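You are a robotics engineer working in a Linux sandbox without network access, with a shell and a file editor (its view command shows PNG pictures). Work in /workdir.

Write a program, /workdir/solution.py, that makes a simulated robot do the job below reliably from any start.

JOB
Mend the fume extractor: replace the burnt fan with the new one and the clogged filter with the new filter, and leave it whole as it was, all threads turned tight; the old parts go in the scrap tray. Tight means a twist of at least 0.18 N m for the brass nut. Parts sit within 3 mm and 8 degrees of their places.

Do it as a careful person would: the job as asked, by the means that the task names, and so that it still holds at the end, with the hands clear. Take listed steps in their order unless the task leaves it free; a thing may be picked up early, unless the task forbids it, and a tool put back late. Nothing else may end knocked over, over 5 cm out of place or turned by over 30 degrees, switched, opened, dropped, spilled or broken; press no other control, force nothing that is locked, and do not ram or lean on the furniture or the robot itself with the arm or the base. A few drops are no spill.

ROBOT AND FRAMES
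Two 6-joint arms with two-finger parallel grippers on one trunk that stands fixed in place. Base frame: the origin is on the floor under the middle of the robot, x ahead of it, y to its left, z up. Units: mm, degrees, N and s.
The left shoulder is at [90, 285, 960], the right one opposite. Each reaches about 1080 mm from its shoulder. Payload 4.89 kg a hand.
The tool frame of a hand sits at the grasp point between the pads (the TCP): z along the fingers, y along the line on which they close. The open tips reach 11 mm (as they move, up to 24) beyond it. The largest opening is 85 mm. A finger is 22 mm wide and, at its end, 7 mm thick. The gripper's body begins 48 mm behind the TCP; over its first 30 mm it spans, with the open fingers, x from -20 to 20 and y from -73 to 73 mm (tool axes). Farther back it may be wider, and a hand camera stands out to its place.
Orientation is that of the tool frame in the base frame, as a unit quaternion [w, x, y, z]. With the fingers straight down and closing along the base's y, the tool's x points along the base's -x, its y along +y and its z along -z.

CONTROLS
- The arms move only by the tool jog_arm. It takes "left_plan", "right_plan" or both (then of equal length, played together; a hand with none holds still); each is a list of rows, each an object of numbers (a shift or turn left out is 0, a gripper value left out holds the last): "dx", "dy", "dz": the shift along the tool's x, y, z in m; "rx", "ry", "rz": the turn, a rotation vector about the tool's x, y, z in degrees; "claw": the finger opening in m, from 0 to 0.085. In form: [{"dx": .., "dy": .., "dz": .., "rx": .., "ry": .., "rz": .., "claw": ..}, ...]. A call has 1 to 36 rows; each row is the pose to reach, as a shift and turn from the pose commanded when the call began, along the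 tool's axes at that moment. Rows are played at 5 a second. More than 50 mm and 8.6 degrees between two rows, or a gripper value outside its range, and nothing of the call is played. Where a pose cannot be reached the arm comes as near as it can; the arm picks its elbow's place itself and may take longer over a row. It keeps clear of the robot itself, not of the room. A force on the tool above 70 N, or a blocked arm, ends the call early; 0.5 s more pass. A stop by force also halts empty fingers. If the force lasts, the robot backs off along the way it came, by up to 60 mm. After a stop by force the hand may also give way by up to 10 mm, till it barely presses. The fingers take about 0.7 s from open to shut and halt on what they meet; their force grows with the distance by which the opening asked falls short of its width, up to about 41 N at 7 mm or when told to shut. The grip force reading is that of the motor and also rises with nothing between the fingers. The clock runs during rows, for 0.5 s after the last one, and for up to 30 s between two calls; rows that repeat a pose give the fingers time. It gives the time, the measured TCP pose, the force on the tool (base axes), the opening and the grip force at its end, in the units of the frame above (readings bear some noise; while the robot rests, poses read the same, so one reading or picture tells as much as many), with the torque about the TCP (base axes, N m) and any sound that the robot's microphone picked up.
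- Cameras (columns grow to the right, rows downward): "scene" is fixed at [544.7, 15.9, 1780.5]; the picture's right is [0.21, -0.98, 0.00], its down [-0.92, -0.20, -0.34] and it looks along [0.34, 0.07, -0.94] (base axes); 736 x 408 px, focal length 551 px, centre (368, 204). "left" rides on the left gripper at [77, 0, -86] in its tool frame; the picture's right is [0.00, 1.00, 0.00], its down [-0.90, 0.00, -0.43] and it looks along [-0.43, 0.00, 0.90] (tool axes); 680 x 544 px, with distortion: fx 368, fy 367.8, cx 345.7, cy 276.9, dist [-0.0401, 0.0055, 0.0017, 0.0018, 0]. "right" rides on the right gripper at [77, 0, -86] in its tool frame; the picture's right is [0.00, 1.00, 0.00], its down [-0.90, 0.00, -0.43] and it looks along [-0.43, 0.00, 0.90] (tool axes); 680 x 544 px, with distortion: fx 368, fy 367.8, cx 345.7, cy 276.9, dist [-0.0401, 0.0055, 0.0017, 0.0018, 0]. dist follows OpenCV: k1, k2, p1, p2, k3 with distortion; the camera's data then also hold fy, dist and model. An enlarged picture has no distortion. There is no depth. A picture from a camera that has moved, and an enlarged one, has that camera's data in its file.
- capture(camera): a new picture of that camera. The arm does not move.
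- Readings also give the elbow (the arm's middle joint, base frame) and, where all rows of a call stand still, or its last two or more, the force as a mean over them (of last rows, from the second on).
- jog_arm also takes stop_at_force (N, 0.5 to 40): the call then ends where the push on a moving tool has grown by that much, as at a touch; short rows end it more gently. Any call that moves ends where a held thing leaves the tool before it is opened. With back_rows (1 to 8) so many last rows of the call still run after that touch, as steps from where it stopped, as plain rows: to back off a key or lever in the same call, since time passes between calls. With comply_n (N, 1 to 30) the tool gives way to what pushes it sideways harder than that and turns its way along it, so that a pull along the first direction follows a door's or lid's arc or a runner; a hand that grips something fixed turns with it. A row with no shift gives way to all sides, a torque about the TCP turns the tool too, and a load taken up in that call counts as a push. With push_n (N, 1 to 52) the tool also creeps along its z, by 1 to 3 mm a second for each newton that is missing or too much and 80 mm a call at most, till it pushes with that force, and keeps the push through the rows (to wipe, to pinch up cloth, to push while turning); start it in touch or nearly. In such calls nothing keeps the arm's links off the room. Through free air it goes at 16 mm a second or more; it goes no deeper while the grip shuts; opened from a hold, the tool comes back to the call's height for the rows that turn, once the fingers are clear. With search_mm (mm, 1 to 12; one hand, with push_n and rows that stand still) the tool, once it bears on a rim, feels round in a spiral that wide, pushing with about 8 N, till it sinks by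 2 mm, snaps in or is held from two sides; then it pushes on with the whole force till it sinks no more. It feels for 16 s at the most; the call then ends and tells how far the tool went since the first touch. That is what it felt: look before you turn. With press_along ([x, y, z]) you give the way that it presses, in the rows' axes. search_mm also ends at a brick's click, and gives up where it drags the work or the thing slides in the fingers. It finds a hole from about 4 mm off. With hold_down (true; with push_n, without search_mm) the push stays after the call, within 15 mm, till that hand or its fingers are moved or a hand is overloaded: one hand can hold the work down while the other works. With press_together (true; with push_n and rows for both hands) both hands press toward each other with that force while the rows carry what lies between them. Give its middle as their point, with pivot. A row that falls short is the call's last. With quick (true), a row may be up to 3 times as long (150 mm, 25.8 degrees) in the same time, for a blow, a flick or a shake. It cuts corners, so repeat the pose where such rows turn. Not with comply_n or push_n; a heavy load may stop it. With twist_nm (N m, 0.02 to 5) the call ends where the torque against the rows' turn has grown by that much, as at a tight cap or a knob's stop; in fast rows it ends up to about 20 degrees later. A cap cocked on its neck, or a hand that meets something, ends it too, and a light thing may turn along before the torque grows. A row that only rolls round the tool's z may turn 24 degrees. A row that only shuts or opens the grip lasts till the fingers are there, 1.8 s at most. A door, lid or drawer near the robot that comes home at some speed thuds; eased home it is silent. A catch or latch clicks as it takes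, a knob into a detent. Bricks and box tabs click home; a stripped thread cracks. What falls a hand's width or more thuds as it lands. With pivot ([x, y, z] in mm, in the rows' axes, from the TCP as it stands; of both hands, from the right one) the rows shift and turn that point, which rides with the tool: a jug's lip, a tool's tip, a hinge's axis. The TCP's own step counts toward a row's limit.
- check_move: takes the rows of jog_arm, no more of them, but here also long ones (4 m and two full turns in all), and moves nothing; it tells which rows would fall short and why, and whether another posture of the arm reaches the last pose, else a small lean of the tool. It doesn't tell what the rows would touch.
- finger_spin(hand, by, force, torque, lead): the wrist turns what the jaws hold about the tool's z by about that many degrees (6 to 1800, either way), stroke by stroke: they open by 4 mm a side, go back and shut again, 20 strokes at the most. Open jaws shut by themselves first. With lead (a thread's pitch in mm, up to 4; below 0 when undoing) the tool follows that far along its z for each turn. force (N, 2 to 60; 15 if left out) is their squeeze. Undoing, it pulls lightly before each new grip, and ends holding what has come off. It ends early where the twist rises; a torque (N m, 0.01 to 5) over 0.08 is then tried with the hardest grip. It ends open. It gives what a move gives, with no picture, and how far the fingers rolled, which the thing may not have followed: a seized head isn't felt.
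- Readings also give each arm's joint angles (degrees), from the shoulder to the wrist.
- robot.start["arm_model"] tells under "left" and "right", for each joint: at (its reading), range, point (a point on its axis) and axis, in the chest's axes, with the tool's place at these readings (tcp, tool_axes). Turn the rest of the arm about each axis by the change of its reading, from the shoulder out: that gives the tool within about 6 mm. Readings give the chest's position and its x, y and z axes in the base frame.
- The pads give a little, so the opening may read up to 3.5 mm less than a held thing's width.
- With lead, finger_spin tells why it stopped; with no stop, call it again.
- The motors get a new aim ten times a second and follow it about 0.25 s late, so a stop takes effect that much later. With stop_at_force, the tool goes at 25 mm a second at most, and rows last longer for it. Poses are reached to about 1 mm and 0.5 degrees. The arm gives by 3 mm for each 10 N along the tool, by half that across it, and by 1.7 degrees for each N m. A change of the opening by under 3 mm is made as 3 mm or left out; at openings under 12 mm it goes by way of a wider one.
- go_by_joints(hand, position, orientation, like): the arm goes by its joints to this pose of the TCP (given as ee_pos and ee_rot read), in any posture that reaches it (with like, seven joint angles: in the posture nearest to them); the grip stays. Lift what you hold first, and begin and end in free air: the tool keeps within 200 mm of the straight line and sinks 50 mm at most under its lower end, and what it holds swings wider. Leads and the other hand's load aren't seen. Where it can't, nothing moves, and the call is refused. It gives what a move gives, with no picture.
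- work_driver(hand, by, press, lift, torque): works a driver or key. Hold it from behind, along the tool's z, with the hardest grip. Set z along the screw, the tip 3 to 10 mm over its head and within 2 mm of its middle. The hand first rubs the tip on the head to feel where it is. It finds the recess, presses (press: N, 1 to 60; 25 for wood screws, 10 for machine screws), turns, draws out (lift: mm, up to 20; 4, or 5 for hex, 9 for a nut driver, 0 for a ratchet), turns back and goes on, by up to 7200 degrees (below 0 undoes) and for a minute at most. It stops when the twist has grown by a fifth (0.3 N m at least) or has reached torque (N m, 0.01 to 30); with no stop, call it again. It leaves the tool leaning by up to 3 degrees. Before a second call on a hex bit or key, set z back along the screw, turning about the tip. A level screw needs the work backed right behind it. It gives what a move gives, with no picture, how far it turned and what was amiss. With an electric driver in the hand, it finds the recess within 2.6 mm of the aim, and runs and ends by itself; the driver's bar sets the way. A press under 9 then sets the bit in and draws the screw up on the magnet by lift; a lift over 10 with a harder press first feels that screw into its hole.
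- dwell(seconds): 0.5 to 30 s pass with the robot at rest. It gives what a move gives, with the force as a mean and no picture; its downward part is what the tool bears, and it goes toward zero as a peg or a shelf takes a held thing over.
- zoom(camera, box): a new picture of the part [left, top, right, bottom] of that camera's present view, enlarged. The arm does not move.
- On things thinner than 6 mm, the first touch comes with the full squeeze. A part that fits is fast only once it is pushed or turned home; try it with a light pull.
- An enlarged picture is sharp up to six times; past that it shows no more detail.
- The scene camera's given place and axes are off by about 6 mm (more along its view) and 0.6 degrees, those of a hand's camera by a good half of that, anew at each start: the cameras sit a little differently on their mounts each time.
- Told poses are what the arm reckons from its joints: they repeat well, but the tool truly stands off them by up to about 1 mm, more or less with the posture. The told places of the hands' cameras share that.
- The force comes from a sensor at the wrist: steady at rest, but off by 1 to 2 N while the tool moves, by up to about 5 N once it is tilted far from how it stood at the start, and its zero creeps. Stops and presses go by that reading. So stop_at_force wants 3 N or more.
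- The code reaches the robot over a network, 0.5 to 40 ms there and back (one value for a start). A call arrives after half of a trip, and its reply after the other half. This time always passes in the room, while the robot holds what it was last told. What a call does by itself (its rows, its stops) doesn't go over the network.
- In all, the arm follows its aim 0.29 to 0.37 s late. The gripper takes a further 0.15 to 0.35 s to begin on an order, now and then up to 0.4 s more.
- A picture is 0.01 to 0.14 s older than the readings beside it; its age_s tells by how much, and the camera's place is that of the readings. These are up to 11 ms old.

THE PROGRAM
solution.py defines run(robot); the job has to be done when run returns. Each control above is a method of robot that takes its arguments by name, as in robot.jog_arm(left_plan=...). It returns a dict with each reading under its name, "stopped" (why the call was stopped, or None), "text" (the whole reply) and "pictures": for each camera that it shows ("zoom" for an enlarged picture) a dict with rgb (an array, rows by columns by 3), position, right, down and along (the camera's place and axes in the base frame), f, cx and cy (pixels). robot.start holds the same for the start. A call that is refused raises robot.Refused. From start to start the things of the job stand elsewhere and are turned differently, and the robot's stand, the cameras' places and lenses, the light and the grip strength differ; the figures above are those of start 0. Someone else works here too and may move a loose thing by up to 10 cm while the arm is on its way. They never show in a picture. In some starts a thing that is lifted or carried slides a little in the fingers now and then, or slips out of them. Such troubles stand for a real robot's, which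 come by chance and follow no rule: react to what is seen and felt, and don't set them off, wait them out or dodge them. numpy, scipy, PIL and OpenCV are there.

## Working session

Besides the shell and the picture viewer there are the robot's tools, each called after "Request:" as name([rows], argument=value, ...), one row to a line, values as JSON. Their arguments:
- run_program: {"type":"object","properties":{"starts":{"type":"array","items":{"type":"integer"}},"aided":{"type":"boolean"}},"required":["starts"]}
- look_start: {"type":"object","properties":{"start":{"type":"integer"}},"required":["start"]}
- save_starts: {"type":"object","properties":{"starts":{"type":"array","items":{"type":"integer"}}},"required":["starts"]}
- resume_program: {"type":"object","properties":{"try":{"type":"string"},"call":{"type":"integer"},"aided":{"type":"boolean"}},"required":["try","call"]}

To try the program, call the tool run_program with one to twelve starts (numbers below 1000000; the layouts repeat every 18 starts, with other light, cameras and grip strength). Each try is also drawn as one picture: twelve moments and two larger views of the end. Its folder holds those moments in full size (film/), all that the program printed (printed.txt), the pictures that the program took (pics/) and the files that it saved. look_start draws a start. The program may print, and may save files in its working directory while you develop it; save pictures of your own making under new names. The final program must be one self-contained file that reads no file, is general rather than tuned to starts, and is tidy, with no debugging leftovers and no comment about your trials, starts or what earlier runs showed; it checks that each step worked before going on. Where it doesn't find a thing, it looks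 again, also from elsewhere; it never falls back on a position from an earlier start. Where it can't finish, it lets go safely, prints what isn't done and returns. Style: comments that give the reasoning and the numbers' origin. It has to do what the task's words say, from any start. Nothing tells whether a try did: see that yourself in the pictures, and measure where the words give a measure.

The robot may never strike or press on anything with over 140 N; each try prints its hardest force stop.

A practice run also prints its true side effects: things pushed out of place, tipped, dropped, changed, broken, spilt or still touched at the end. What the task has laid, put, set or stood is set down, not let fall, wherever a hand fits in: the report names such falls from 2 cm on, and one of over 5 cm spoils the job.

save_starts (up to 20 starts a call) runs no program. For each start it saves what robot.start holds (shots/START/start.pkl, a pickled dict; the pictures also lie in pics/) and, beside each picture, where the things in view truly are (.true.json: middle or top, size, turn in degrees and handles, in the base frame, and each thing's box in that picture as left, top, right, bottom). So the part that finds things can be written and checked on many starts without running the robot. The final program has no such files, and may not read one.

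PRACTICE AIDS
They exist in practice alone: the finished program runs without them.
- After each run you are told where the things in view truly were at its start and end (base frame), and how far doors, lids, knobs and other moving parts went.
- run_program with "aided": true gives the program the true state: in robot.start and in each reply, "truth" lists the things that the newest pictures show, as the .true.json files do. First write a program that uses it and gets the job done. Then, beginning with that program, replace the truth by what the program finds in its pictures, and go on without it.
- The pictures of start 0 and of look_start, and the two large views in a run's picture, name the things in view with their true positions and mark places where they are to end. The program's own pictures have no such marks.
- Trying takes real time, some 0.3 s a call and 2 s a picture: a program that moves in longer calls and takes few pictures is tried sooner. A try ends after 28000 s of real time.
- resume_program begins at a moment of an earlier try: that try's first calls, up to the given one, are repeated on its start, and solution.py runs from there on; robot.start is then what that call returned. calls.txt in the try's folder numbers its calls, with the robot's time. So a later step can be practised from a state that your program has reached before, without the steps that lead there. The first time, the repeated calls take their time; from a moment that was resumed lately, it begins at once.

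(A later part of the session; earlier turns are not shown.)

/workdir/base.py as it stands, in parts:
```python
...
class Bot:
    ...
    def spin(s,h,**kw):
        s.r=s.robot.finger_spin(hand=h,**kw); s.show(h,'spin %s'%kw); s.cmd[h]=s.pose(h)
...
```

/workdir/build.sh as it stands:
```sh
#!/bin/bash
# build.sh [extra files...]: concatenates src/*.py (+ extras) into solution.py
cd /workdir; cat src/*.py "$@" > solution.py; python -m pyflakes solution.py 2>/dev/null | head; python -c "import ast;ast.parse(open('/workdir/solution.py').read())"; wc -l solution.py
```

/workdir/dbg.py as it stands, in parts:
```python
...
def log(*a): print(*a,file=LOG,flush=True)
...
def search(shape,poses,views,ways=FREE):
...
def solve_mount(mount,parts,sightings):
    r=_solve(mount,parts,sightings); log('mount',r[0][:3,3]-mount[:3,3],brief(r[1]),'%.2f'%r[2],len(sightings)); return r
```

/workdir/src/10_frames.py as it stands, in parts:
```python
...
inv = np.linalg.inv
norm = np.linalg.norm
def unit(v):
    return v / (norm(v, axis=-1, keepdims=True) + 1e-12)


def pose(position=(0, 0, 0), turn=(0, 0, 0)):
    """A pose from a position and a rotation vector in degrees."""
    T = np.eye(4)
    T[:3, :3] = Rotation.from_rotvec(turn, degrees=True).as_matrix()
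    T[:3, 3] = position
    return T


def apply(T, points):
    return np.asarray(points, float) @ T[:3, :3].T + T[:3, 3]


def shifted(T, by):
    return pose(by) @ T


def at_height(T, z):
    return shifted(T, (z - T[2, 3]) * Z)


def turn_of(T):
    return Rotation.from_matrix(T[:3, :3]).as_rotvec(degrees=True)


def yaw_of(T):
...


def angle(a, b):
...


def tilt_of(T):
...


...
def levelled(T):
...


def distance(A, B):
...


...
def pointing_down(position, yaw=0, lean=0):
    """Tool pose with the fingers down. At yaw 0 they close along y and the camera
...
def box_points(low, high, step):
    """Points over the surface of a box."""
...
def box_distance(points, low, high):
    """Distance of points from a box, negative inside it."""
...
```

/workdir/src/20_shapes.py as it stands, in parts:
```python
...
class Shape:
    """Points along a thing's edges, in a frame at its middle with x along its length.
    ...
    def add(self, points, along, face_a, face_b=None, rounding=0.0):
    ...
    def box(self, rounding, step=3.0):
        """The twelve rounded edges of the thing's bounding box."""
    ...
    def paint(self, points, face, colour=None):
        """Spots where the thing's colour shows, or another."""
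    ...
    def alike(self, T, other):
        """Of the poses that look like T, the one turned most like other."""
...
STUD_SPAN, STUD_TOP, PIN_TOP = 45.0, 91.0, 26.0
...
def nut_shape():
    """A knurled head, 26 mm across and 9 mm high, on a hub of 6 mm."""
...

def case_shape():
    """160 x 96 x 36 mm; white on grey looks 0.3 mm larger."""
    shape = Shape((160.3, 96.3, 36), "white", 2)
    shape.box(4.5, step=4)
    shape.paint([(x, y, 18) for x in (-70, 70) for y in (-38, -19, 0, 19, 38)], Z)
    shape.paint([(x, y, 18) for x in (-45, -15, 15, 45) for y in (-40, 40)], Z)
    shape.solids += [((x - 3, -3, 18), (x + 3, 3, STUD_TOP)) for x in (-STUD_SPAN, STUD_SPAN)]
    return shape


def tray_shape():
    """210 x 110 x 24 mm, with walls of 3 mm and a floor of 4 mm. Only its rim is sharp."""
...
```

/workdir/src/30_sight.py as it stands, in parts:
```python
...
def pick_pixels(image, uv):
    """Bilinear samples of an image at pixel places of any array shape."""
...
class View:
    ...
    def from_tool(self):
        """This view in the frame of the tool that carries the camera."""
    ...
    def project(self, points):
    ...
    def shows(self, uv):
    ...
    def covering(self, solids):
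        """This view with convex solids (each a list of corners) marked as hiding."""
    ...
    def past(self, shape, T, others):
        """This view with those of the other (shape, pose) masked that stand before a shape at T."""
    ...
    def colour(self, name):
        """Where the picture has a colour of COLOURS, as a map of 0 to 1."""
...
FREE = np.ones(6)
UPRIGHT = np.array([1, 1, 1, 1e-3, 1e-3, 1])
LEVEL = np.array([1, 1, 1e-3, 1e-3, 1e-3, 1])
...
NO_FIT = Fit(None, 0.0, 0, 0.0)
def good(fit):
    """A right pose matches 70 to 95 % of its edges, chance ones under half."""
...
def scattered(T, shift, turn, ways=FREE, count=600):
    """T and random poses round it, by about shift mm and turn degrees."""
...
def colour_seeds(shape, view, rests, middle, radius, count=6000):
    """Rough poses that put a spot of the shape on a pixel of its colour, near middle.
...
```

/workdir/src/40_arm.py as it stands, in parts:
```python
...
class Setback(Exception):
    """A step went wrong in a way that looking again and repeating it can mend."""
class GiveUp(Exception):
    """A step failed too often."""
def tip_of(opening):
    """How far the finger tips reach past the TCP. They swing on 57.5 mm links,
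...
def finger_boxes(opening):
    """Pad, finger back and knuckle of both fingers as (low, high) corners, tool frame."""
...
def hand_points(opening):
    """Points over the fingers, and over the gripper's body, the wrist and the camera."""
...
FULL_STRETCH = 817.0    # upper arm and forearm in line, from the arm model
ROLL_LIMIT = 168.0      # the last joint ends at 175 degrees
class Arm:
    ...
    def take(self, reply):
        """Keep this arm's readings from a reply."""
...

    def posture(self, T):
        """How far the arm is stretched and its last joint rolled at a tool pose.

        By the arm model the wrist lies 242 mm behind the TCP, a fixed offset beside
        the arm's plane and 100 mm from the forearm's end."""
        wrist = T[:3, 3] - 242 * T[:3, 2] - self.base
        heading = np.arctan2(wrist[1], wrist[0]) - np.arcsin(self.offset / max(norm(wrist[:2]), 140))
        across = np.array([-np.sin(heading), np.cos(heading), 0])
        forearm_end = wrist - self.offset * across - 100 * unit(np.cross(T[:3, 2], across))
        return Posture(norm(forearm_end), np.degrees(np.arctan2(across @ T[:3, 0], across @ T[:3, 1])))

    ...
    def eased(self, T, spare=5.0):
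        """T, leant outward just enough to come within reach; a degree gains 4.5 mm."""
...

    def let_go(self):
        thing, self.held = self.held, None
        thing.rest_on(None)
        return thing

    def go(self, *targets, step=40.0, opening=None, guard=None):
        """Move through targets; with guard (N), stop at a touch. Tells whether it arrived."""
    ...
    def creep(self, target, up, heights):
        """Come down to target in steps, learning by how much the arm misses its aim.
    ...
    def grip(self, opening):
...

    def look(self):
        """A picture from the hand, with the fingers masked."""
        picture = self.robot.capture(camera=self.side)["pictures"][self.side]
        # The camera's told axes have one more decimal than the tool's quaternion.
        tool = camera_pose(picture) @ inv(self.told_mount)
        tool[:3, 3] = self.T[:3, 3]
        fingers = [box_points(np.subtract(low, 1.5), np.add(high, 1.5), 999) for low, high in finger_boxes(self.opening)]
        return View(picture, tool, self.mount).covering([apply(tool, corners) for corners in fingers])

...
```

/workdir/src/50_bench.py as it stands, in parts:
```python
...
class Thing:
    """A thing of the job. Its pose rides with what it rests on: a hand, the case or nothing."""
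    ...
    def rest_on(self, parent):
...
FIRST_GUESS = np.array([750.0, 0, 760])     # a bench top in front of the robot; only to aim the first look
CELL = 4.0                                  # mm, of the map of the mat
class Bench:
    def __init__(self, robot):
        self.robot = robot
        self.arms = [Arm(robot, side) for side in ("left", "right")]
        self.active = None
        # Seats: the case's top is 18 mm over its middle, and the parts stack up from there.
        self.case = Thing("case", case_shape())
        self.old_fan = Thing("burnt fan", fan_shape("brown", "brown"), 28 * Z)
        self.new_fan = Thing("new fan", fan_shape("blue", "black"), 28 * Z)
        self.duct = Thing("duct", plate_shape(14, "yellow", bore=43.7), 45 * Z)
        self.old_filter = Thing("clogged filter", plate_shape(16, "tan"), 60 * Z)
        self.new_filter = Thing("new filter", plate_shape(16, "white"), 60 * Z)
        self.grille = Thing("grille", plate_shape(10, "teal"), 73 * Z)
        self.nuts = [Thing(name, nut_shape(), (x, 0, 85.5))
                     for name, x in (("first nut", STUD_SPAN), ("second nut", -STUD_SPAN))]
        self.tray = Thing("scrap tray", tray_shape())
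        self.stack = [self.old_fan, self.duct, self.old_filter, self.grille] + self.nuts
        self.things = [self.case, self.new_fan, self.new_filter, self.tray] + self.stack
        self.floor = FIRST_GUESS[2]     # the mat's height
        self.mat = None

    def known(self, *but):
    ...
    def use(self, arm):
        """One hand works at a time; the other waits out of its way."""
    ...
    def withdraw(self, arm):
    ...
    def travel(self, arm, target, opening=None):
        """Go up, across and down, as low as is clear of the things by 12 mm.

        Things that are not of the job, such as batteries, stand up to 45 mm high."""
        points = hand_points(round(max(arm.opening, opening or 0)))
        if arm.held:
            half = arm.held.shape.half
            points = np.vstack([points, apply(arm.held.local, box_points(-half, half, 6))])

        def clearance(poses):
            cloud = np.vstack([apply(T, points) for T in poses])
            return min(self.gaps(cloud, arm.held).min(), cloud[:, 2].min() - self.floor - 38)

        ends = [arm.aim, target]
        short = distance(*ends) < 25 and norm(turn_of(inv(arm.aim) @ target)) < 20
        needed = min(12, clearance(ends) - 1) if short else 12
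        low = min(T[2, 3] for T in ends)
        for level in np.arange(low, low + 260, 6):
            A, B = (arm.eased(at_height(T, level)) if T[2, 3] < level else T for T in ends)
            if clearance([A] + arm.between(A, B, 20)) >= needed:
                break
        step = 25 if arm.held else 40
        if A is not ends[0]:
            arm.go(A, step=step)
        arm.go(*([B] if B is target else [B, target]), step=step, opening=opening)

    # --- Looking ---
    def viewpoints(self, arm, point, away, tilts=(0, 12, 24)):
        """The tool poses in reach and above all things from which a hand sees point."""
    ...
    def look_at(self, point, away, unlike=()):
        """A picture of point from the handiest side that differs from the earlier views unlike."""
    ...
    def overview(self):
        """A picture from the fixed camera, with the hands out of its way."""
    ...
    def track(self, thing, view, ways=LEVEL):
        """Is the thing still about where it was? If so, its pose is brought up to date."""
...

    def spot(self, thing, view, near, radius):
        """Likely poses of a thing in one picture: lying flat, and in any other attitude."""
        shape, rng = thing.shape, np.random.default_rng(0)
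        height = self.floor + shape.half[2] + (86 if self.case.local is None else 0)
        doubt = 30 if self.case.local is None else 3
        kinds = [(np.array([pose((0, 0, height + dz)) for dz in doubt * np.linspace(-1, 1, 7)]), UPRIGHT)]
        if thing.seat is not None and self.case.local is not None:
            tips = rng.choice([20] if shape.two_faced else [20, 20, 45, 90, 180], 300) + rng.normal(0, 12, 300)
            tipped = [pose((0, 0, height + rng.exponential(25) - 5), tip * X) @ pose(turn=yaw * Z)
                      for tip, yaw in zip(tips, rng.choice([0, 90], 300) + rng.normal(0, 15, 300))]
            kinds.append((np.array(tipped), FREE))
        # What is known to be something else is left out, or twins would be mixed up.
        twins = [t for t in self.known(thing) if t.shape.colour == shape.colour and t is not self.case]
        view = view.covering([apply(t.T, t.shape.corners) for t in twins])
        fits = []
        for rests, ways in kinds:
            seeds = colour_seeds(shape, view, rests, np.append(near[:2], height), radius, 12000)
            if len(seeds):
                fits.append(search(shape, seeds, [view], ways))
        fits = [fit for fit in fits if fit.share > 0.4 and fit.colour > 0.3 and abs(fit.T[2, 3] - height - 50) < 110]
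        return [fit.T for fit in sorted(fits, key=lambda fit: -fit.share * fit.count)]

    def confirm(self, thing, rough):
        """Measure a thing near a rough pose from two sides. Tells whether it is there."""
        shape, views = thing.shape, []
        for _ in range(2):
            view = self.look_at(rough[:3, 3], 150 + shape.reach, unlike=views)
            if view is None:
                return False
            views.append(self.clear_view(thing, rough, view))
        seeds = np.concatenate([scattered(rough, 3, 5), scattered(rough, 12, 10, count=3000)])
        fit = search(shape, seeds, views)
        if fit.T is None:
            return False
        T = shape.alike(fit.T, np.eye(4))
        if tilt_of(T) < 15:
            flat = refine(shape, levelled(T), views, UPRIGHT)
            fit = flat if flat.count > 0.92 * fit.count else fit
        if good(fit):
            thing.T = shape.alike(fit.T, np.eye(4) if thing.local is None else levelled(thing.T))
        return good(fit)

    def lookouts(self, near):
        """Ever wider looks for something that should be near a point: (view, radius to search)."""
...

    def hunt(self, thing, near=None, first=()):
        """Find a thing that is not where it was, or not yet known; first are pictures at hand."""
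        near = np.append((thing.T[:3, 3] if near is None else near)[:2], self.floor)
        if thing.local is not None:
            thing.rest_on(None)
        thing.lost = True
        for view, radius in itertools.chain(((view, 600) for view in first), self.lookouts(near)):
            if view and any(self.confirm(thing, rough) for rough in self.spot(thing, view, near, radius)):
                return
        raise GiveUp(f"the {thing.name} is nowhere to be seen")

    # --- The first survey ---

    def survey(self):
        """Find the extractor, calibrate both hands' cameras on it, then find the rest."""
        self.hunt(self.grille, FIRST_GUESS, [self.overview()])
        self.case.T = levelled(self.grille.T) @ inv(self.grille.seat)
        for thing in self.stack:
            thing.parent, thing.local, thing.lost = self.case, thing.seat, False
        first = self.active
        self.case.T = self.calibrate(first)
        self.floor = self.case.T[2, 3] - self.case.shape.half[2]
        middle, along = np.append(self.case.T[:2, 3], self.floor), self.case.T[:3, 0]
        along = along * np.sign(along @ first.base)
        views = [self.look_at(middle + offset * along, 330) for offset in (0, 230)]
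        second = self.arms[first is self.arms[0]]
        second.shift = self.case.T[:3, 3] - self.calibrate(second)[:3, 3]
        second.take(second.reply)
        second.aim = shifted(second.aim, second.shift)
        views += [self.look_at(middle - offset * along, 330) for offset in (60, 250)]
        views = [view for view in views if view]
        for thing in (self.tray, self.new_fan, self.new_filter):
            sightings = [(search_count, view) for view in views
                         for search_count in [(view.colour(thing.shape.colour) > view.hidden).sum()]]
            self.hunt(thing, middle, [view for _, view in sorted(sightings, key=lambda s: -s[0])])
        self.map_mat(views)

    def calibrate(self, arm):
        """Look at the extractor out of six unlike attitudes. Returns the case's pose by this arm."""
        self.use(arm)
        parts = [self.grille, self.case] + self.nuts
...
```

```bash
cd /workdir && cut -c1-150 runs/016_start9/log.txt | grep -v "take\|__init__" | head -70; cp runs/016_start9/mat.png view/a.png; wc -l src/*
```

```text
   #1 spot teal 112 [875.9  49.1 828.6] y94.1 t0.0 s0.58 n105 c0.69  | from [918.   87.7 821. ]
   #2 confirm teal 112 [854.3  70.8 829.6] y90.0 t16.0 s0.34 n122 c0.20 BAD | from [875.9  49.1 828.6]
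   #3 spot teal 112 [814.8 146.3 853.2] y90.3 t0.0 s0.59 n67 c0.84  | from [835.3 210.5 821. ]
   #4 confirm teal 112 [814.9 125.8 855.3] y91.1 t3.8 s0.31 n114 c0.59 BAD | from [814.8 146.3 853.2]
   #5 spot teal 112 [818.1  99.2 854. ] y-89.6 t0.0 s0.69 n82 c0.95  | from [872.5 115.5 821. ]
   #6 confirm teal 112 [817.6 100.  850.6] y-89.9 t3.2 s0.44 n159 c0.94 BAD | from [818.1  99.2 854. ]
   #7 spot teal 112 [830.3 118.9 825.4] y-179.7 t0.0 s0.41 n43 c0.98 BAD | from [816.4 164.1 821. ]
   #8 confirm teal 112 [834.4  80.3 817.5] y160.7 t39.5 s0.32 n116 c0.77 BAD | from [830.3 118.9 825.4]
   #9 spot teal 112 [811.3 107.7 861. ] y-90.1 t0.0 s0.73 n133 c0.59  | from [896.9  96.  821. ]
   #10 confirm teal 112 [818.4  98.4 853.6] y-89.9 t0.8 s0.62 n225 c0.99  | from [811.3 107.7 861. ]
   #11 calibrate teal 112 [817.7 100.8 854.1] y-89.7 t0.0 s0.75 n133 c1.00  | from [818.4  98.5 853.5]
   #12 calibrate teal 112 [818.3  98.9 853.2] y-90.1 t0.0 s0.75 n137 c1.00  | from [818.4  98.5 853.5]
   #13 calibrate teal 112 [816.9  98.1 855.4] y-89.8 t0.0 s0.73 n132 c0.93  | from [818.4  98.5 853.5]
   #14 calibrate teal 112 [815.2  98.1 853.2] y-89.7 t0.0 s0.76 n138 c0.86  | from [818.4  98.5 853.5]
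   #15 calibrate teal 112 [816.3 101.6 854.1] y-89.7 t0.0 s0.68 n124 c0.67  | from [818.4  98.5 853.5]
   #16 calibrate teal 112 [815.9 101.1 853.9] y-89.8 t0.0 s0.69 n123 c1.00  | from [818.4  98.5 853.5]
mount [-0.   1.2  0.8] [816.6  99.4 780.1] y-90.0 t0.0 0.89 6
   #17 calibrate teal 112 [819.5 100.2 847.4] y-89.9 t0.0 s0.69 n123 c1.00  | from [816.6  99.4 853.1]
   #18 calibrate teal 112 [819.6 100.8 849.2] y-89.8 t0.0 s0.57 n103 c0.96  | from [816.6  99.4 853.1]
   #19 calibrate teal 112 [820.8  97.6 848.4] y-89.9 t0.0 s0.75 n137 c0.85  | from [816.6  99.4 853.1]
   #20 calibrate teal 112 [815.4  98.8 847.5] y-89.9 t0.0 s0.57 n104 c0.95  | from [816.6  99.4 853.1]
   #21 calibrate teal 112 [817.4 100.5 846.8] y-89.8 t0.0 s0.73 n133 c0.85  | from [816.6  99.4 853.1]
   #22 calibrate teal 112 [816.2 103.8 848.3] y-89.9 t0.0 s0.71 n126 c1.00  | from [816.6  99.4 853.1]
mount [-1.5  2.  -6.5] [816.9  99.4 780.1] y-90.0 t0.0 0.90 6
157s r survey [799.9  34.6 928.1] w 85.2 F [-0.5, 0.6, 1.1]  
   #23 spot red 210 [ 835.  -173.2  767.5] y-90.1 t0.0 s0.99 n188 c1.00  | from [ 758.3 -212.2  771.1]
   #24 confirm red 210 [ 836.4 -170.7  774.1] y-89.9 t0.1 s0.80 n304 c1.00  | from [ 835.  -173.2  767.5]
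   #25 spot blue 50 [921.2 195.3 780.5] y154.5 t0.0 s0.34 n41 c1.00 BAD | from [911.9 181.6 769.1]
   #26 spot blue 50 [800.1 105.8 771.1] y22.3 t94.7 s0.97 n62 c0.04 BAD | from [881.  175.3 789.6]
   #27 spot blue 50 [920.8 203.9 776.2] y-23.8 t0.0 s0.33 n58 c0.81 BAD | from [906.  188.2 769.1]
   #28 spot blue 50 [321.9 185.7 758.6] y18.3 t89.9 s0.56 n32 c1.00 BAD | from [685.5 270.8 789.6]
   #29 confirm blue 50 [317.6 145.4 778.2] y15.8 t92.4 s0.34 n43 c0.89 BAD | from [321.9 185.7 758.6]
   #30 spot blue 50 [569.6 -73.  839.8] y-4.9 t91.5 s0.80 n37 c1.00 BAD | from [652.9 -18.2 789.6]
   #31 confirm blue 50 [570.7 -87.3 855.6] y-60.3 t114.3 s0.35 n62 c0.85 BAD | from [569.6 -73.  839.8]
   #32 spot blue 50 [818.9 104.8 792.5] y-77.2 t79.9 s0.86 n55 c0.98  | from [ 640.5 -225.   789.6]
   #33 confirm blue 50 [786.9  81.5 771.8] y56.7 t110.2 s0.33 n31 c0.00 BAD | from [818.9 104.8 792.5]
   #34 spot blue 50 [932.4 209.  748.5] y-43.8 t0.0 s0.34 n60 c0.98 BAD | from [920.  204.  769.1]
   #35 spot blue 50 [921.3 197.6 769.1] y150.6 t17.3 s0.77 n136 c0.84  | from [622.7  58.5 789.6]
   #36 confirm blue 50 [921.4 197.9 769.2] y150.3 t17.0 s0.81 n285 c0.93  | from [921.3 197.6 769.1]
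   #37 spot white 112 [ 556.6 -321.3  706.9] y-89.4 t0.0 s0.54 n73 c0.98 BAD | from [751.5 -90.4 767.1]
   #38 spot white 112 [ 620.3 -267.1  795.3] y-101.9 t33.7 s0.71 n39 c1.00 BAD | from [761.3 -93.5 785.2]
   #39 confirm white 112 [ 605.2 -238.6  775.1] y-90.3 t36.9 s0.30 n108 c0.02 BAD | from [ 620.3 -267.1  795.3]
   #40 spot white 112 [ 637.5 -161.7  759.1] y-90.5 t0.0 s0.31 n56 c0.92 BAD | from [ 726.9 -190.8  767.1]
   #41 spot white 112 [ 635.2 -171.9  771.3] y-97.4 t40.5 s0.72 n58 c0.91  | from [ 737.1 -189.   785.2]
   #42 confirm white 112 [ 656.6 -205.   733. ] y-92.0 t83.7 s0.32 n83 c1.00 BAD | from [ 635.2 -171.9  771.3]
   #43 spot white 112 [ 742.  -330.4  762.8] y-91.4 t0.0 s0.45 n39 c0.85 BAD | from [737.5  76.8 767.1]
   #44 spot white 112 [ 725.3 -250.4  792.8] y-8.4 t31.3 s0.63 n31 c0.95 BAD | from [748.3  74.7 785.2]
   #45 confirm white 112 [ 724.  -291.2  777.5] y-2.9 t57.8 s0.13 n33 c1.00 BAD | from [ 725.3 -250.4  792.8]
   #46 confirm white 112 [ 778.5 -348.9  770.1] y-97.8 t7.3 s0.22 n81 c0.50 BAD | from [ 742.  -330.4  762.8]
   #47 spot white 112 [841.  424.6 769.9] y-114.4 t0.0 s1.00 n182 c1.00  | from [953.2 244.7 767.1]
   #48 spot white 112 [841.  424.6 769.7] y-114.5 t0.8 s1.00 n182 c1.00  | from [958.8 244.6 785.2]
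   #49 confirm white 112 [840.8 424.3 770. ] y-114.4 t0.1 s1.00 n364 c1.00  | from [841.  424.6 769.9]
   12 src/00_head.py
   85 src/10_frames.py
  162 src/20_shapes.py
  353 src/30_sight.py
  167 src/40_arm.py
  302 src/50_bench.py
 1081 total
```

View /workdir/view/a.png

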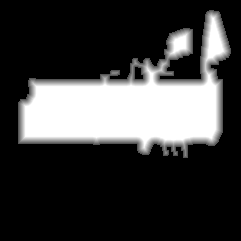

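```bash
cd /workdir && python - <<'EOF'
s=open('src/20_shapes.py').read()
s=s.replace('''def case_shape():''','''def top_shape(grille, nut):
    """The grille with both nuts on it, less the edges that they cover."""
    shape = Shape(grille.size, grille.colour, 2)
    for part, offset in [(grille, 0 * X)] + [(nut, np.array([x, 0, 12.5])) for x in (-STUD_SPAN, STUD_SPAN)]:
        keep = (np.hypot(np.abs(part.points[:, 0]) - STUD_SPAN, part.points[:, 1]) > 19) & (part.face_a[:, 2] >= 0)
        keep |= (part is grille) & (np.abs(part.points[:, 1]) > 22)
        shape.add(part.points[keep] + offset, part.along[keep], part.face_a[keep], part.face_b[keep], part.rounding[keep])
        top = part.skin_face[:, 2] > 0
        shape.paint(part.skin[top] + offset, Z, part.colour)
    return shape


def case_shape():''')
s=s.replace("shape.box(4.5, step=4)","shape.box(4.5)")
open('src/20_shapes.py','w').write(s)

s=open('src/50_bench.py').read()
i=s.index('    def spot('); j=s.index('    def confirm(')
s=s[:i]+'''    def spot(self, thing, view, near, radius, tumbled):
        """Likely fits of a thing in one picture: lying on the mat, or tumbled anywhere."""
        shape, rng = thing.shape, np.random.default_rng(0)
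        # What is known to be something else is left out. A tumbled thing may lie on
        # another, so then only those of its own colour are.
        others = [t for t in self.known(thing) if not tumbled or t.shape.colour == shape.colour and t is not self.case]
        bare = view.covering([apply(t.T, t.shape.corners) for t in others])

        def rests(tip, doubt, rise):
            poses = [pose(turn=(tip + rng.normal(0, doubt)) * X) @ pose(turn=rng.choice([0, 90]) * Z) for _ in range(200)]
            return np.array([at_height(T, self.floor - apply(T, shape.corners)[:, 2].min() + rise()) for T in poses])

        if tumbled:
            tips = (0,) if shape.two_faced else (0, 45, 90, 180)
            kinds = [(rests(0, 25, lambda: rng.uniform(-12, 100)), FREE)]
            kinds += [(rests(tip, 3, lambda: rng.choice([0, 0, 0, -12, 4, 36, 70, 96])), FREE) for tip in tips]
        else:
            kinds = [(rests(0, 0, lambda: 0), UPRIGHT)]
            kinds += [(rests(0, 14, lambda: -6), FREE)] * (thing.seat is not None)
        fits = []
        for poses, ways in kinds:
            seeds = colour_seeds(shape, bare, poses, near, radius + 60 * tumbled, 12000)
            seeds = seeds[self.inside_mat(seeds[:, :3, 3]) > -70]
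            if len(seeds):
                fits.append(search(shape, seeds, [view], ways))
        return [fit for fit in fits if fit.share > 0.5 and fit.count > 35 and fit.colour > 0.4
                and -25 < fit.T[2, 3] - self.floor < 150
                and all(distance(fit.T, t.T) > 12 for t in self.known(thing))]

'''+s[j:]
i=s.index('    def hunt(')
s=s[:i]+'''    def hunt(self, thing, near=None, first=()):
        """Find a thing that is not where it was, or not yet known; first are pictures at hand."""
        near = np.append((thing.T[:3, 3] if near is None else near)[:2], self.floor)
        if thing.local is not None:
            thing.rest_on(None)
        thing.lost = True

        def found(fits):
            best = sorted(fits, key=lambda fit: -fit.share * fit.count)[:2]
            return any(self.confirm(thing, fit.T) for fit in best)

        if found([fit for view in first for fit in self.spot(thing, view, near, 600, False)]):
            return
        for view, radius in self.lookouts(near):
            for tumbled in (False, True)[:1 + (thing.seat is not None)]:
                if view and found(self.spot(thing, view, near, radius, tumbled)):
                    return
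        raise GiveUp(f"the {thing.name} is nowhere to be seen")

    # --- The first survey ---

    def survey(self):
        """Find the extractor, calibrate both hands' cameras on it, then find the rest."""
        self.case.T = self.find_extractor()
        for thing in self.stack:
            thing.parent, thing.local, thing.lost = self.case, thing.seat, False
        first, second = sorted(self.arms, key=lambda arm: arm is not self.active)
        self.case.T = self.calibrate(first)
        self.floor = self.case.T[2, 3] - self.case.shape.half[2]
        middle, along = np.append(self.case.T[:2, 3], self.floor), self.case.T[:3, 0]
        along = along * np.sign(along @ (first.base - second.base))
        views = [self.look_at(middle + offset * along, 320) for offset in (0, 170, 300)]
        second.move_frame(self.case.T[:3, 3] - self.calibrate(second)[:3, 3])
        views += [self.look_at(middle - offset * along, 320) for offset in (50, 260)]
        views = [view for view in views if view]
        self.map_mat(views)
        for thing in (self.tray, self.new_filter, self.new_fan):
            self.hunt(thing, middle, views)
        self.map_mat(views)

    def find_extractor(self):
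        """The case's rough pose, by the grille and nuts on top of it."""
        def spot(view, near, radius, doubt):
            rests = np.array([pose((0, 0, near[2] + dz)) for dz in np.linspace(-doubt, doubt, 9)])
            seeds = colour_seeds(self.top, view, rests, near, radius, 20000) if view else []
            return search(self.top, seeds, [view], UPRIGHT) if len(seeds) else NO_FIT

        # The grille's middle lies 91 mm over the mat.
        guess = FIRST_GUESS + 91 * Z
        for view, _ in itertools.chain([(self.overview(), 0)], self.lookouts(guess)):
            far = spot(view, guess, 600, 40)
            if far.share > 0.4 and abs(far.T[2, 3] - guess[2]) < 90:
                close = spot(self.look_at(far.T[:3, 3], 270), far.T[:3, 3], 100, 40)
                if good(close):
                    return levelled(close.T) @ inv(self.grille.seat)
        raise GiveUp("the extractor is nowhere to be seen")

    def calibrate(self, arm):
        """Look at the extractor out of six unlike attitudes. Returns the case's pose by this arm."""
        self.use(arm)
        choices = [T for T in self.viewpoints(arm, self.grille.T[:3, 3], 185)
                   if self.gaps(apply(T, hand_points(85))).min() > 25]
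        parts = [(self.top, self.grille.seat), (self.case.shape, np.eye(4))]
        chosen, sightings = [], []
        for _ in range(3):
            for _ in range(6):
                chosen.append(max(choices, key=lambda T: min(
                    [norm(T[:3, :3] - C[:3, :3]) + 1.5 * norm(T[:3, 2] - C[:3, 2]) for C in chosen]
                    or [arm.posture(T).roll])))
            for T in sorted(chosen[-6:], key=lambda T: arm.posture(T).roll):
                self.travel(arm, T, opening=85)
                view = arm.look()
                fit = search(self.top, scattered(self.grille.T, 5, 2, UPRIGHT, 3000), [view], UPRIGHT)
                if good(fit):
                    case = self.top.alike(fit.T, self.grille.T) @ inv(self.grille.seat)
                    beside = view.past(self.case.shape, case, [(t.shape, case @ t.seat) for t in self.stack])
                    sightings.append(([view, beside], case))
            if len(sightings) >= 5:
                mount, T, share = solve_mount(arm.mount, parts, sightings)
                if share > 0.6:
                    arm.mount = mount
                    return T
        raise GiveUp(f"the {arm.side} camera's pictures of the extractor do not agree")

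    def map_mat(self, views):
        """How far each place round the case lies inside the grey mat."""
        steps = np.arange(-130, 131) * CELL
        self.mat_corner = self.case.T[:2, 3] + steps[0]
        grid = np.stack(np.meshgrid(steps, steps, [0], indexing="ij"), -1)[:, :, 0]
        grid += np.append(self.case.T[:2, 3], self.floor)
        votes = np.zeros(grid.shape[:2])
        for view in views:
            view = view.covering([apply(t.T, 1.05 * t.shape.corners) for t in self.known()])
            uv = view.project(grid)
            seen = view.shows(uv) & (norm(grid - view.T[:3, 3], axis=-1) < 600)
            votes += seen * (2 * pick_pixels(view.colour("grey"), uv) - 1)
        mat = votes > 0
        for thing in self.known():
            half = thing.shape.half[:2]
            mat |= (votes == 0) & (box_distance(apply(inv(levelled(thing.T)), grid)[..., :2], -half, half) < 40)
        # Closing takes out the lettering and shadows, opening the links to other grey things.
        mat = cv2.morphologyEx(mat.astype(np.uint8), cv2.MORPH_CLOSE, np.ones((3, 3)))
        mat = cv2.morphologyEx(mat, cv2.MORPH_OPEN, np.ones((13, 13)))
        labels = cv2.connectedComponents(mat, connectivity=4)[1]
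        mat *= labels == labels[130, 130]
        self.mat = CELL * (cv2.distanceTransform(mat, cv2.DIST_L2, 5) - cv2.distanceTransform(1 - mat, cv2.DIST_L2, 5))

    def inside_mat(self, points):
        """Negative outside it."""
        return pick_pixels(self.mat, ((points[..., :2] - self.mat_corner) / CELL)[..., ::-1])


'''
s=s.replace('''        self.tray = Thing("scrap tray", tray_shape())
''','''        self.tray = Thing("scrap tray", tray_shape())
        self.top = top_shape(self.grille.shape, nut_shape())
''')
s=s.replace("self.mat = None\n","self.mat = self.mat_corner = None\n")
s=s.replace('''        arm.go(*([B] if B is target else [B, target]), step=step, opening=opening)
''','''        arm.go(B, step=step, opening=opening)
        if B is not target and not arm.go(target, guard=10):
            arm.go(B)
            raise Setback("something was in the hand's way")
''')
open('src/50_bench.py','w').write(s)

s=open('src/40_arm.py').read()
s=s.replace('''    def posture(self, T):''','''    def move_frame(self, by):
        self.shift, self.T, self.aim = self.shift + by, shifted(self.T, by), shifted(self.aim, by)

    def posture(self, T):''')
s=s.replace('''    def let_go(self):''','''    def hold(self, thing):
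        self.held = thing
        thing.rest_on(self)

    def let_go(self):''')
s=s.replace('''    def look(self):''','''    def spin(self, **options):
        """Turn what is between the fingers. Returns the reply's text."""
        self.take(self.robot.finger_spin(hand=self.side, **options))
        self.aim = self.T
        return self.reply["text"]

    def look(self):''')
open('src/40_arm.py','w').write(s)
EOF
cat > src/60_plan.py <<'EOF'
# ----------------------------------------------------------------------------
# Planning: which hand takes a thing how, and where it puts it.
# Costs are rough: a degree of lean counts 0.5, a stop on the mat 30.
# ----------------------------------------------------------------------------

class Goal(collections.namedtuple("Goal", "parent local cost")):
    """A place for a thing, in the frame of the case, of the tray or (None) of the base."""

    @property
    def T(self):
        return self.local if self.parent is None else self.parent.T @ self.local


Plan = collections.namedtuple("Plan", "cost arm grasp opening")     # grasp: the tool in the thing's frame
LEANS = [0] + [side * lean for lean in (5, 10, 17, 25, 35, 45, 55) for side in (-1, 1)]
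TIP_GAP = 2.2       # mm between the finger tips and what the thing lies on


def way_out(tool):
    """The direction nearest to upward in which open fingers slide off what they straddle."""
    return unit(Z - tool[2, 1] * tool[:3, 1])


class Planner:
    def __init__(self, bench):
        self.bench = bench

    def rise_to_clear(self, thing, T):
        """How far a thing at T must rise to be free of the studs, or the fan of its pins."""
        top = PIN_TOP if thing in (self.bench.old_fan, self.bench.new_fan) else STUD_TOP
        return top + thing.shape.half[2] - (inv(self.bench.case.T) @ T)[2, 3]

    def grasps(self, thing):
        """Ways to take a thing across its width, as (cost, tool pose), as deep as can be:
        a part that slides a little in the fingers is then still held."""
        shape, T = thing.shape, thing.T
        width = shape.size[1]
        if len(shape.turns) > 4 and tilt_of(T) > 10:
            T = T @ pose(turn=np.degrees(np.arctan2(T[2, 1], T[2, 0])) * Z)
        pads = np.vstack([box_points(*box, 999) for box in finger_boxes(width)[::3]])
        axis = np.abs(T[2, :3]).argmax()
        face = T[:3, axis] * np.sign(T[2, axis])
        planes = [(face, face @ T[:3, 3] - shape.half[axis]), (Z, self.bench.floor)]
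        for turn, lean, slide in itertools.product(shape.turns, LEANS, (0, -15, 15, -30, 30)[:5 if shape.two_faced else 1]):
            close = (T @ turn)[:3, 1]
            if abs(close[2]) > 0.6:
                continue
            tool, down = np.eye(4), unit(close[2] * close - Z)
            tool[:3, :3] = np.array([np.cross(close, down), close, down]).T
            tool = shifted(tool @ pose(turn=lean * Y) @ pose(-tip_of(width) * Z), apply(T, slide * X))
            depth = min((apply(tool, pads) @ normal - level - TIP_GAP).min() / max(-tool[:3, 2] @ normal, 0.1)
                        for normal, level in planes)
            for less in (0, 4, 8):
                if min(depth, 10) - less > 4.5 - shape.half[axis]:
                    yield 0.3 * abs(slide) + 2 * less, tool @ pose((min(depth, 10) - less) * Z)

    def reach_cost(self, arm, tool, rise):
        """Cost of a tool pose, and of rising from it, for the arm; a little lean may make up reach."""
        lean = angle(tool[:3, 2], -Z)
        stretch, roll = arm.posture(shifted(tool, rise * Z))
        if lean > 58 or not 330 < stretch < FULL_STRETCH + 2 or abs(roll) > ROLL_LIMIT - 8:
            return np.inf
        return 0.5 * lean + 0.1 * max(stretch - 780, 0) + 0.6 * max(stretch - 805, 0) + 0.1 * max(abs(roll) - 130, 0)

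    def room_cost(self, thing, T, tool, opening):
        """Cost of the open hand's nearness to things, at a thing at T and on the way to it."""
        points = apply(tool, hand_points(opening))
        own = box_distance(apply(inv(T), points), -thing.shape.half, thing.shape.half).min()
        gaps = self.bench.gaps(np.vstack([points + back * way_out(tool) for back in (0, 20, 40)]), thing)
        if min(gaps.min(), own, points[:, 2].min() - self.bench.floor) < 0.8:
            return np.inf
        # Beside the mat stand things of unknown shape.
        low = points[points[:, 2] < self.bench.floor + 45]
        beside = -self.bench.inside_mat(low).min() if len(low) else 0
        return 2 * np.maximum(6 - gaps, 0).sum() + 0.4 * max(beside, 0)

    def best_goal(self, arm, thing, grasp, goals, limit=np.inf):
        """The cheapest goal for a thing so held, as (cost, goal, opening to let go with)."""
        width, options, best = round(thing.shape.size[1]), [], (limit, None, None)
        for goal in goals:
            rise = self.rise_to_clear(thing, goal.T) + 4 if goal.parent is self.bench.case else 20
            turn = norm((goal.T @ inv(thing.T))[:3, :3] - np.eye(3))
            options.append((goal.cost + turn + self.reach_cost(arm, goal.T @ grasp, rise), goal))
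        for cost, goal in sorted(options, key=lambda option: option[0]):
            for opening, extra in ((width + 10, 0), (width + 5, 3)):
                if cost + extra < best[0]:
                    total = cost + extra + self.room_cost(thing, goal.T, goal.T @ grasp, opening)
                    best = min(best, (total, goal, opening), key=lambda option: option[0])
        return best

    def best_grasp(self, thing, goals):
        bench, width, options = self.bench, round(thing.shape.size[1]), []
        rise = self.rise_to_clear(thing, thing.T) + 4 if thing.parent is bench.case else 20
        for (cost, tool), arm in itertools.product(self.grasps(thing), bench.arms):
            cost += self.reach_cost(arm, tool, rise) + 4 * (arm is not bench.active)
            options.append((cost + 0.5 * norm(tool[:3, :3] - arm.aim[:3, :3]), arm, tool))
        best, least = Plan(np.inf, None, None, None), min((goal.cost for goal in goals), default=np.inf)
        for cost, arm, tool in sorted(options, key=lambda option: option[0]):
            if cost + least >= best.cost:
                break
            extra, opening = min((more + self.room_cost(thing, thing.T, tool, width + gap), width + gap)
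                                 for gap, more in ((12, 0), (5, 6)))
            grasp = inv(thing.T) @ tool
            if cost + extra + least < best.cost:
                rest, goal, _ = self.best_goal(arm, thing, grasp, goals, best.cost - cost - extra)
                if goal:
                    best = Plan(cost + extra + rest, arm, grasp, opening)
        return best

    # --- Goals ---

    def seats(self, thing):
        """Its place on the case. Parts that were on it go back the way round they were."""
        turns = thing.shape.turns[:1] if thing in (self.bench.duct, self.bench.grille) else thing.shape.turns
        return [Goal(self.bench.case, thing.seat @ turn, 0) for turn in turns]

    def tray_places(self, thing):
        """Lengthwise in either end of the tray, so that both old parts lie flat side by side."""
        tray, half = self.bench.tray, thing.shape.half
        goals = []
        for end, margin, turn in itertools.product((-1, 1), (8, 14, 24), thing.shape.turns):
            goal = Goal(tray, pose((end * (101 - half[0] - margin), 0, half[2] - 8)) @ turn, 0.3 * margin)
            if self.bench.gaps(apply(shifted(goal.T, 6 * Z), box_points(-half, half, 8)), thing).min() > 4:
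                goals.append(goal)
        return goals

    def mat_places(self, thing, cost=0.0):
        """Free places on the mat, near by, with room for fingers and in reach of both hands."""
        bench, shape = self.bench, thing.shape
        steps = np.arange(-405, 406, 15.0)
        spots = apply(bench.case.T, np.stack(np.meshgrid(steps, steps, [-10]), -1).reshape(-1, 3))
        spots = spots[bench.inside_mat(spots) > shape.half[1]]
        goals = []
        for yaw in (0, 90)[:1 + shape.two_faced]:
            turn = pose(turn=(yaw_of(bench.case.T) + yaw) * Z)
            half = shape.half * (1, 1, 0)
            outline = spots[:, None] + apply(turn, box_points(-half, half, 12))
            edge = bench.inside_mat(outline).min(1)
            gap = np.min([box_distance(apply(inv(t.T), outline), -t.shape.half, t.shape.half).min(1)
                          for t in bench.known(thing)], axis=0)
            far = np.max([norm(spots[:, :2] - arm.base[:2], axis=1) for arm in bench.arms], axis=0)
            costs = (0.03 * norm(spots - thing.T[:3, 3], axis=1) + 0.3 * np.maximum(40 - gap, 0)
                     + 0.3 * np.maximum(35 - edge, 0) + 0.1 * np.maximum(far - 870, 0))
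            costs[(gap < 15) | (edge < 8)] = np.inf
            for _ in range(3):
                k = costs.argmin()
                if np.isfinite(costs[k]):
                    goals += [Goal(None, at_height(shifted(T, spots[k]), bench.floor + height), cost + costs[k] + extra)
                              for T, height, extra in self.attitudes(thing, turn)]
                    costs[norm(spots - spots[k], axis=1) < 60] = np.inf
        return goals

    def attitudes(self, thing, turn):
        """How a thing may be set on the mat, as (attitude, height, cost): upright, or on its
        side if it is upside down, since one grip turns it a quarter turn at most."""
        shape = thing.shape
        upright = [(turn @ each, shape.half[2], 0) for each in shape.turns]
        if tilt_of(thing.T) < 120:
            return upright
        return [(turn @ pose(turn=yaw * Z) @ pose(turn=90 * X) @ each, shape.half[1], 0)
                for yaw in (0, 90, 180, 270) for each in shape.turns]


EOF
cat > src/70_job.py <<'EOF'
# ----------------------------------------------------------------------------
# The job.
# ----------------------------------------------------------------------------

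PITCH = 1.0             # mm, of the M6 studs
TWIST = 0.3             # N m; the nut is then left at about 0.25, well over the 0.18 asked
IN_HAND = np.array([1, 0.3, 1, 0.1, 1, 0.1])    # flat pads leave two shifts and one turn open
ON_STUD = np.array([0.1, 0.1, 1, 1e-3, 1e-3, 1e-3])


class Job:
    def __init__(self, robot):
        self.bench = Bench(robot)
        self.planner = Planner(self.bench)

    # --- What holds ---

    def off_seat(self, thing):
        """How far a part is from its place on the case: sideways, upward, and in degrees."""
        T = thing.shape.alike(inv(self.bench.case.T @ thing.seat) @ thing.T, np.eye(4))
        return norm(T[:2, 3]), T[2, 3], tilt_of(T) if thing in self.bench.nuts else norm(turn_of(T))

    def seated(self, thing):
        """In its place; for a nut, on its stud as far as the thread's start, 6 mm over its seat."""
        aside, above, turned = self.off_seat(thing)
        return aside < 2.5 and -2.5 < above < (7.5 if thing in self.bench.nuts else 1.8) and turned < 5

    def on_a_stud(self, nut):
        x, y, z = (inv(self.bench.case.T) @ nut.T)[:3, 3]
        return np.hypot(abs(x) - STUD_SPAN, y) < 3 and 80 < z < 96 and tilt_of(nut.T) < 10

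    def in_tray(self, thing):
        corners = apply(inv(self.bench.tray.T) @ thing.T, thing.shape.corners)
        return (np.abs(corners[:, :2]) < self.bench.tray.shape.half[:2]).all() and corners[:, 2].min() < -4

    def on_mat(self, thing):
        corners = apply(thing.T, thing.shape.corners)
        return (abs(corners[:, 2].min() - self.bench.floor) < 3 and tilt_of(thing.T) < 5
                and self.bench.inside_mat(corners).min() > 0 and not self.in_tray(thing))

    # --- Looking before acting ---

    def expect(self, thing, view, ways=LEVEL):
        if not self.bench.track(thing, view, ways):
            thing.lost = True
            raise Setback(f"the {thing.name} is not where it was")

    def check_place(self, thing, view):
        """Bring a lying thing's pose up to date, and first that of the case if it is on it."""
        if thing.parent is self.bench.case:
            self.expect(self.bench.case, view)
        self.expect(thing, view, ON_STUD if thing in self.bench.nuts and self.on_a_stud(thing) else LEVEL)

    def check_grip(self, arm, view):
        """Measure how the held thing sits in the fingers; it may have slid toward their tips."""
        thing = arm.held
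        ways = IN_HAND * (1, 1, 1, 1, 0.2 if thing in self.bench.nuts else 1, 1)
        seeds = np.concatenate([scattered(shifted(thing.local, slid * Z), 1.5, 2, ways, 200) for slid in (0, 4, 8, 12)])
        fit = search(thing.shape, seeds, [view.from_tool()], ways)
        if not good(fit):
            fit = search(thing.shape, scattered(thing.local, 7, 15, IN_HAND, 4000), [view.from_tool()], IN_HAND)
        if not good(fit):
            raise Setback(f"the {thing.name} does not show in the fingers")
        thing.local = thing.shape.alike(fit.T, thing.local)

    # --- Taking ---

    def pick(self, thing, goals):
        """Take a thing so that it can reach one of its goals."""
        bench = self.bench
        for _ in range(3):
            plan = self.planner.best_grasp(thing, goals())
            if plan.arm is None:
                raise Setback(f"no grip on the {thing.name} is free")
            arm, before = plan.arm, thing.T
            bench.use(arm)
            up = way_out(thing.T @ plan.grasp)
            bench.travel(arm, arm.eased(shifted(thing.T @ plan.grasp, 38 * up)), plan.opening)
            self.check_place(thing, arm.look())
            if distance(before, thing.T) < 3:
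                break
        self.straddle(arm, thing, plan.grasp, up)
        arm.grip(0)
        if not -4.5 < arm.opening - thing.shape.size[1] < 2.5:
            arm.grip(plan.opening + 4)
            thing.lost = True
            raise Setback(f"the fingers shut on something else than the {thing.name}")
        rise = self.planner.rise_to_clear(thing, thing.T) + 6 if thing.parent is bench.case else 15
        arm.hold(thing)
        self.lift(arm, rise)
        return arm

    def straddle(self, arm, thing, grasp, up):
        """Lower the open fingers round a thing, and look once more that it is still there."""
        for heights in ((28, 12, 6, 2), (2,)):
            aim = arm.creep(arm.eased(thing.T @ grasp), up, heights)
            if aim is None or not arm.go(aim, step=5, guard=5):
                thing.lost = True
                raise Setback(f"the fingers touched something beside the {thing.name}")
            self.check_place(thing, arm.look())
            if distance(arm.T, thing.T @ grasp) < 1.0:
                return

    def lift(self, arm, rise):
        """Straight up, and gently: the case weighs only about 6 N."""
        if not arm.go(arm.eased(shifted(arm.aim, rise * Z)), step=5, guard=6):
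            raise Setback(f"the {arm.held.name} catches as it is lifted")
        self.check_grip(arm, arm.look())

    def reach_for_nut(self, nut):
        """Set open fingers round a nut on its stud, their axis on the stud's."""
        bench = self.bench
        # The tips end 4 mm under the nut's middle: past the head, yet clear of the grille.
        position = nut.T[:3, 3] + (tip_of(26) - 4) * Z
        arm = min(bench.arms, key=lambda arm: max(arm.posture(pointing_down(position + 8 * Z)).stretch, 790)
                  + 3 * (arm is not bench.active))
        bench.use(arm)
        roll = arm.posture(arm.aim).roll
        yaw = arm.posture(pointing_down(position)).roll - np.clip(roll, -150, 150)
        # The hand rises with the nut, up to 4 mm in one go, and must stay in reach.
        tool = shifted(arm.eased(pointing_down(position + 4 * Z, yaw), spare=4), -4 * Z)
        tool = shifted(tool, (position - (tip_of(26) - 7) * Z - apply(tool, (tip_of(26) - 7) * Z)) * (1, 1, 0))
        grasp = inv(nut.T) @ tool
        if distance(arm.T, tool) > 10:
            bench.travel(arm, arm.eased(shifted(tool, 32 * Z)), 38)
            self.check_place(nut, arm.look())
            self.straddle(arm, nut, grasp, Z)
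        else:
            arm.go(tool, opening=38)
            self.check_place(nut, arm.look())
            aim = arm.creep(nut.T @ grasp, Z, (5, 2.5))
            if aim is None or not arm.go(aim, step=5, guard=5):
                raise Setback(f"the fingers touched something beside the {nut.name}")
        return arm

    def unscrew(self, nut):
        """Turn a nut till it comes off; a call of finger_spin makes two or three turns."""
        for _ in range(8):
            arm = self.reach_for_nut(nut)
            in_hand = inv(arm.T) @ nut.T
            text = arm.spin(by=-1800, force=30, lead=-PITCH)
            if "come off" in text and arm.opening > 20:
                arm.hold(nut)
                nut.local = in_hand
                arm.grip(0)
                self.lift(arm, max(self.planner.rise_to_clear(nut, nut.T), 0) + 5)
                return arm
            arm.grip(38)
            self.check_place(nut, arm.look())
        raise GiveUp(f"the {nut.name} does not come off")

    # --- Putting ---

    def put(self, arm, goals):
        """Bring the held thing to the best of the goals and let go of it there."""
        thing = arm.held
        _, goal, opening = self.planner.best_goal(arm, thing, inv(thing.local), goals)
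        if goal is None:
            raise Setback(f"the {thing.name} cannot be put anywhere as it is held")
        if goal.parent is self.bench.case:
            self.fit_on(arm, goal)
        else:
            self.set_down(arm, goal)
        self.release(arm, opening, goal.parent)
        view = arm.look()
        if goal.parent is self.bench.case and thing not in self.bench.nuts:
            self.expect(self.bench.case, view)
        self.check_place(thing, view)

    def release(self, arm, opening, parent=None):
        arm.let_go().rest_on(parent)
        arm.grip(opening)
        arm.go(arm.eased(shifted(arm.aim, 25 * way_out(arm.aim))), step=10)

    def set_down(self, arm, goal):
        """Lower the held thing till it bears on the mat or the tray's floor."""
        thing = arm.held
        self.bench.travel(arm, arm.eased(shifted(goal.T, 30 * Z) @ inv(thing.local)))
        view = arm.look()
        self.check_grip(arm, view)
        if goal.parent:
            self.expect(goal.parent, view)
        tool = goal.T @ inv(thing.local)
        arm.go(shifted(tool, 26 * Z), step=10)
        touched = not arm.go(shifted(tool, -5 * Z), step=4, guard=4)
        self.check_grip(arm, arm.look())
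        if not touched or thing.T[2, 3] > goal.T[2, 3] + 4:
            arm.go(shifted(arm.aim, 25 * Z), step=10)
            raise Setback(f"the {thing.name} did not come to rest where it should")
        thing.T = shifted(goal.T, (thing.T - goal.T)[:3, 3] * (1, 1, 0))

    def fit_on(self, arm, goal):
        """Thread the held part onto its studs or pins; the holes leave about a millimetre.

        One picture shows both the part and the case, so the arm's own errors drop out."""
        thing, bench = arm.held, self.bench
        entry = self.planner.rise_to_clear(thing, goal.T)
        for attempt in range(7):
            bench.travel(arm, arm.eased(shifted(goal.T, (entry + 13) * Z) @ inv(thing.local)))
            view = arm.look()
            self.check_grip(arm, view)
            self.expect(bench.case, view)
            # After two misses, feel 0.8 mm round the measured place.
            aside = apply(pose(turn=144 * attempt * Z), 0.8 * X) * (attempt > 1)
            aim = arm.creep(arm.eased(shifted(goal.T, entry * Z + aside) @ inv(thing.local)), Z, (9, 6, 3))
            if aim is not None:
                # A nut sinks only as far as the thread's start, 6 mm over its seat.
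                depth = entry + (-3 if thing in bench.nuts else 3.5)
                arm.go(shifted(aim, -depth * Z), step=3, guard=9)
                view = arm.look()
                self.check_grip(arm, view)
                bench.track(bench.case, view)
                if self.seated(thing):
                    return
            self.lift(arm, max(self.planner.rise_to_clear(thing, thing.T), 0) + 6)
        raise Setback(f"the {thing.name} does not go on")

    def tighten(self, nut):
        """Run a nut down and turn it tight. Both the twist and its height have to show it."""
        for _ in range(9):
            arm = self.reach_for_nut(nut)
            text = arm.spin(by=1800, force=15, lead=PITCH, torque=TWIST)
            arm.grip(38)
            self.check_place(nut, arm.look())
            if "torque asked" in text:
                if self.off_seat(nut)[1] < 1.2:
                    return
                self.unscrew(nut)
                raise Setback(f"the {nut.name} went stiff before it was down")
        raise GiveUp(f"the {nut.name} does not come tight")

    # --- Steps, each repeated till it holds ---

    def bring(self, thing, goals, done):
        """Carry a thing to one of its goals, by way of the mat where one grip cannot do it."""
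        if done(thing):
            return
        either = lambda: goals(thing) + self.planner.mat_places(thing, cost=30)
        if thing in self.bench.nuts and self.on_a_stud(thing):
            arm = self.unscrew(thing)
        else:
            arm = self.pick(thing, either)
        self.put(arm, either())
        if not done(thing):
            raise Setback(f"the {thing.name} is not there yet")

    def recover(self):
        """After a setback: empty the hand safely, raise it, and find what is missing."""
        bench, arm = self.bench, self.bench.active
        if arm and arm.held:
            thing = arm.held
            if self.off_seat(thing)[0] < 4 and self.planner.rise_to_clear(thing, thing.T) > 1:
                arm.go(shifted(arm.aim, -70 * Z), step=4, guard=6)
                self.release(arm, thing.shape.size[1] + 10, bench.case)
            else:
                self.put(arm, self.planner.mat_places(thing))
        elif arm:
            arm.go(arm.eased(shifted(arm.aim, 25 * way_out(arm.aim))), step=10)
        for thing in bench.things:
            if thing.lost:
                bench.hunt(thing)
                if thing.seat is not None and (self.seated(thing) or thing in bench.nuts and self.on_a_stud(thing)):
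                    thing.rest_on(bench.case)

    def insist(self, step):
        for attempt in range(12):
            try:
                if attempt:
                    self.recover()
                return step()
            except Setback as setback:
                print(f"Trying again: {setback}.")
        raise GiveUp("the step failed twelve times")

    def steps(self):
        bench, planner = self.bench, self.planner

        def park(thing):
            return f"take off the {thing.name}", lambda: self.bring(thing, planner.mat_places, self.on_mat)

        def scrap(thing):
            return f"scrap the {thing.name}", lambda: self.bring(thing, planner.tray_places, self.in_tray)

        def fit(thing):
            return f"put on the {thing.name}", lambda: self.bring(thing, planner.seats, self.seated)

        def screw_on(nut):
            def step():
                self.bring(nut, planner.seats, self.seated)
                self.tighten(nut)
            return f"screw on the {nut.name}", step

        return [*map(park, bench.nuts), park(bench.grille), scrap(bench.old_filter), park(bench.duct), scrap(bench.old_fan),
                *map(fit, (bench.new_fan, bench.duct, bench.new_filter, bench.grille)), *map(screw_on, bench.nuts)]

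    def finish(self):
        for arm in self.bench.arms:
            self.bench.withdraw(arm)


def run(robot):
    job = Job(robot)
    job.bench.survey()
    for name, step in job.steps():
        log("=====", name)
        job.insist(step)
    job.finish()
EOF
cat >> dbg.py <<'EOF'
_print=print
def print(*a): _print(*a); log('!!!!!',*a)
_bg=Planner.best_grasp
def best_grasp(self,thing,goals):
    t0=time.time(); p=_bg(self,thing,goals)
    log('  plan',thing.name,'cost %.1f'%p.cost,p.arm and p.arm.side,p.opening,p.arm and 'lean %.0f'%angle((thing.T@p.grasp)[:3,2],-Z),'%.1fs'%(time.time()-t0)); return p
Planner.best_grasp=best_grasp
_fo=Job.fit_on
def fit_on(self,arm,goal):
    _fo(self,arm,goal); log('  off seat',np.round(self.off_seat(arm.held),2))
Job.fit_on=fit_on
EOF
./build.sh dbg.py
```

```text
1652 solution.py
```

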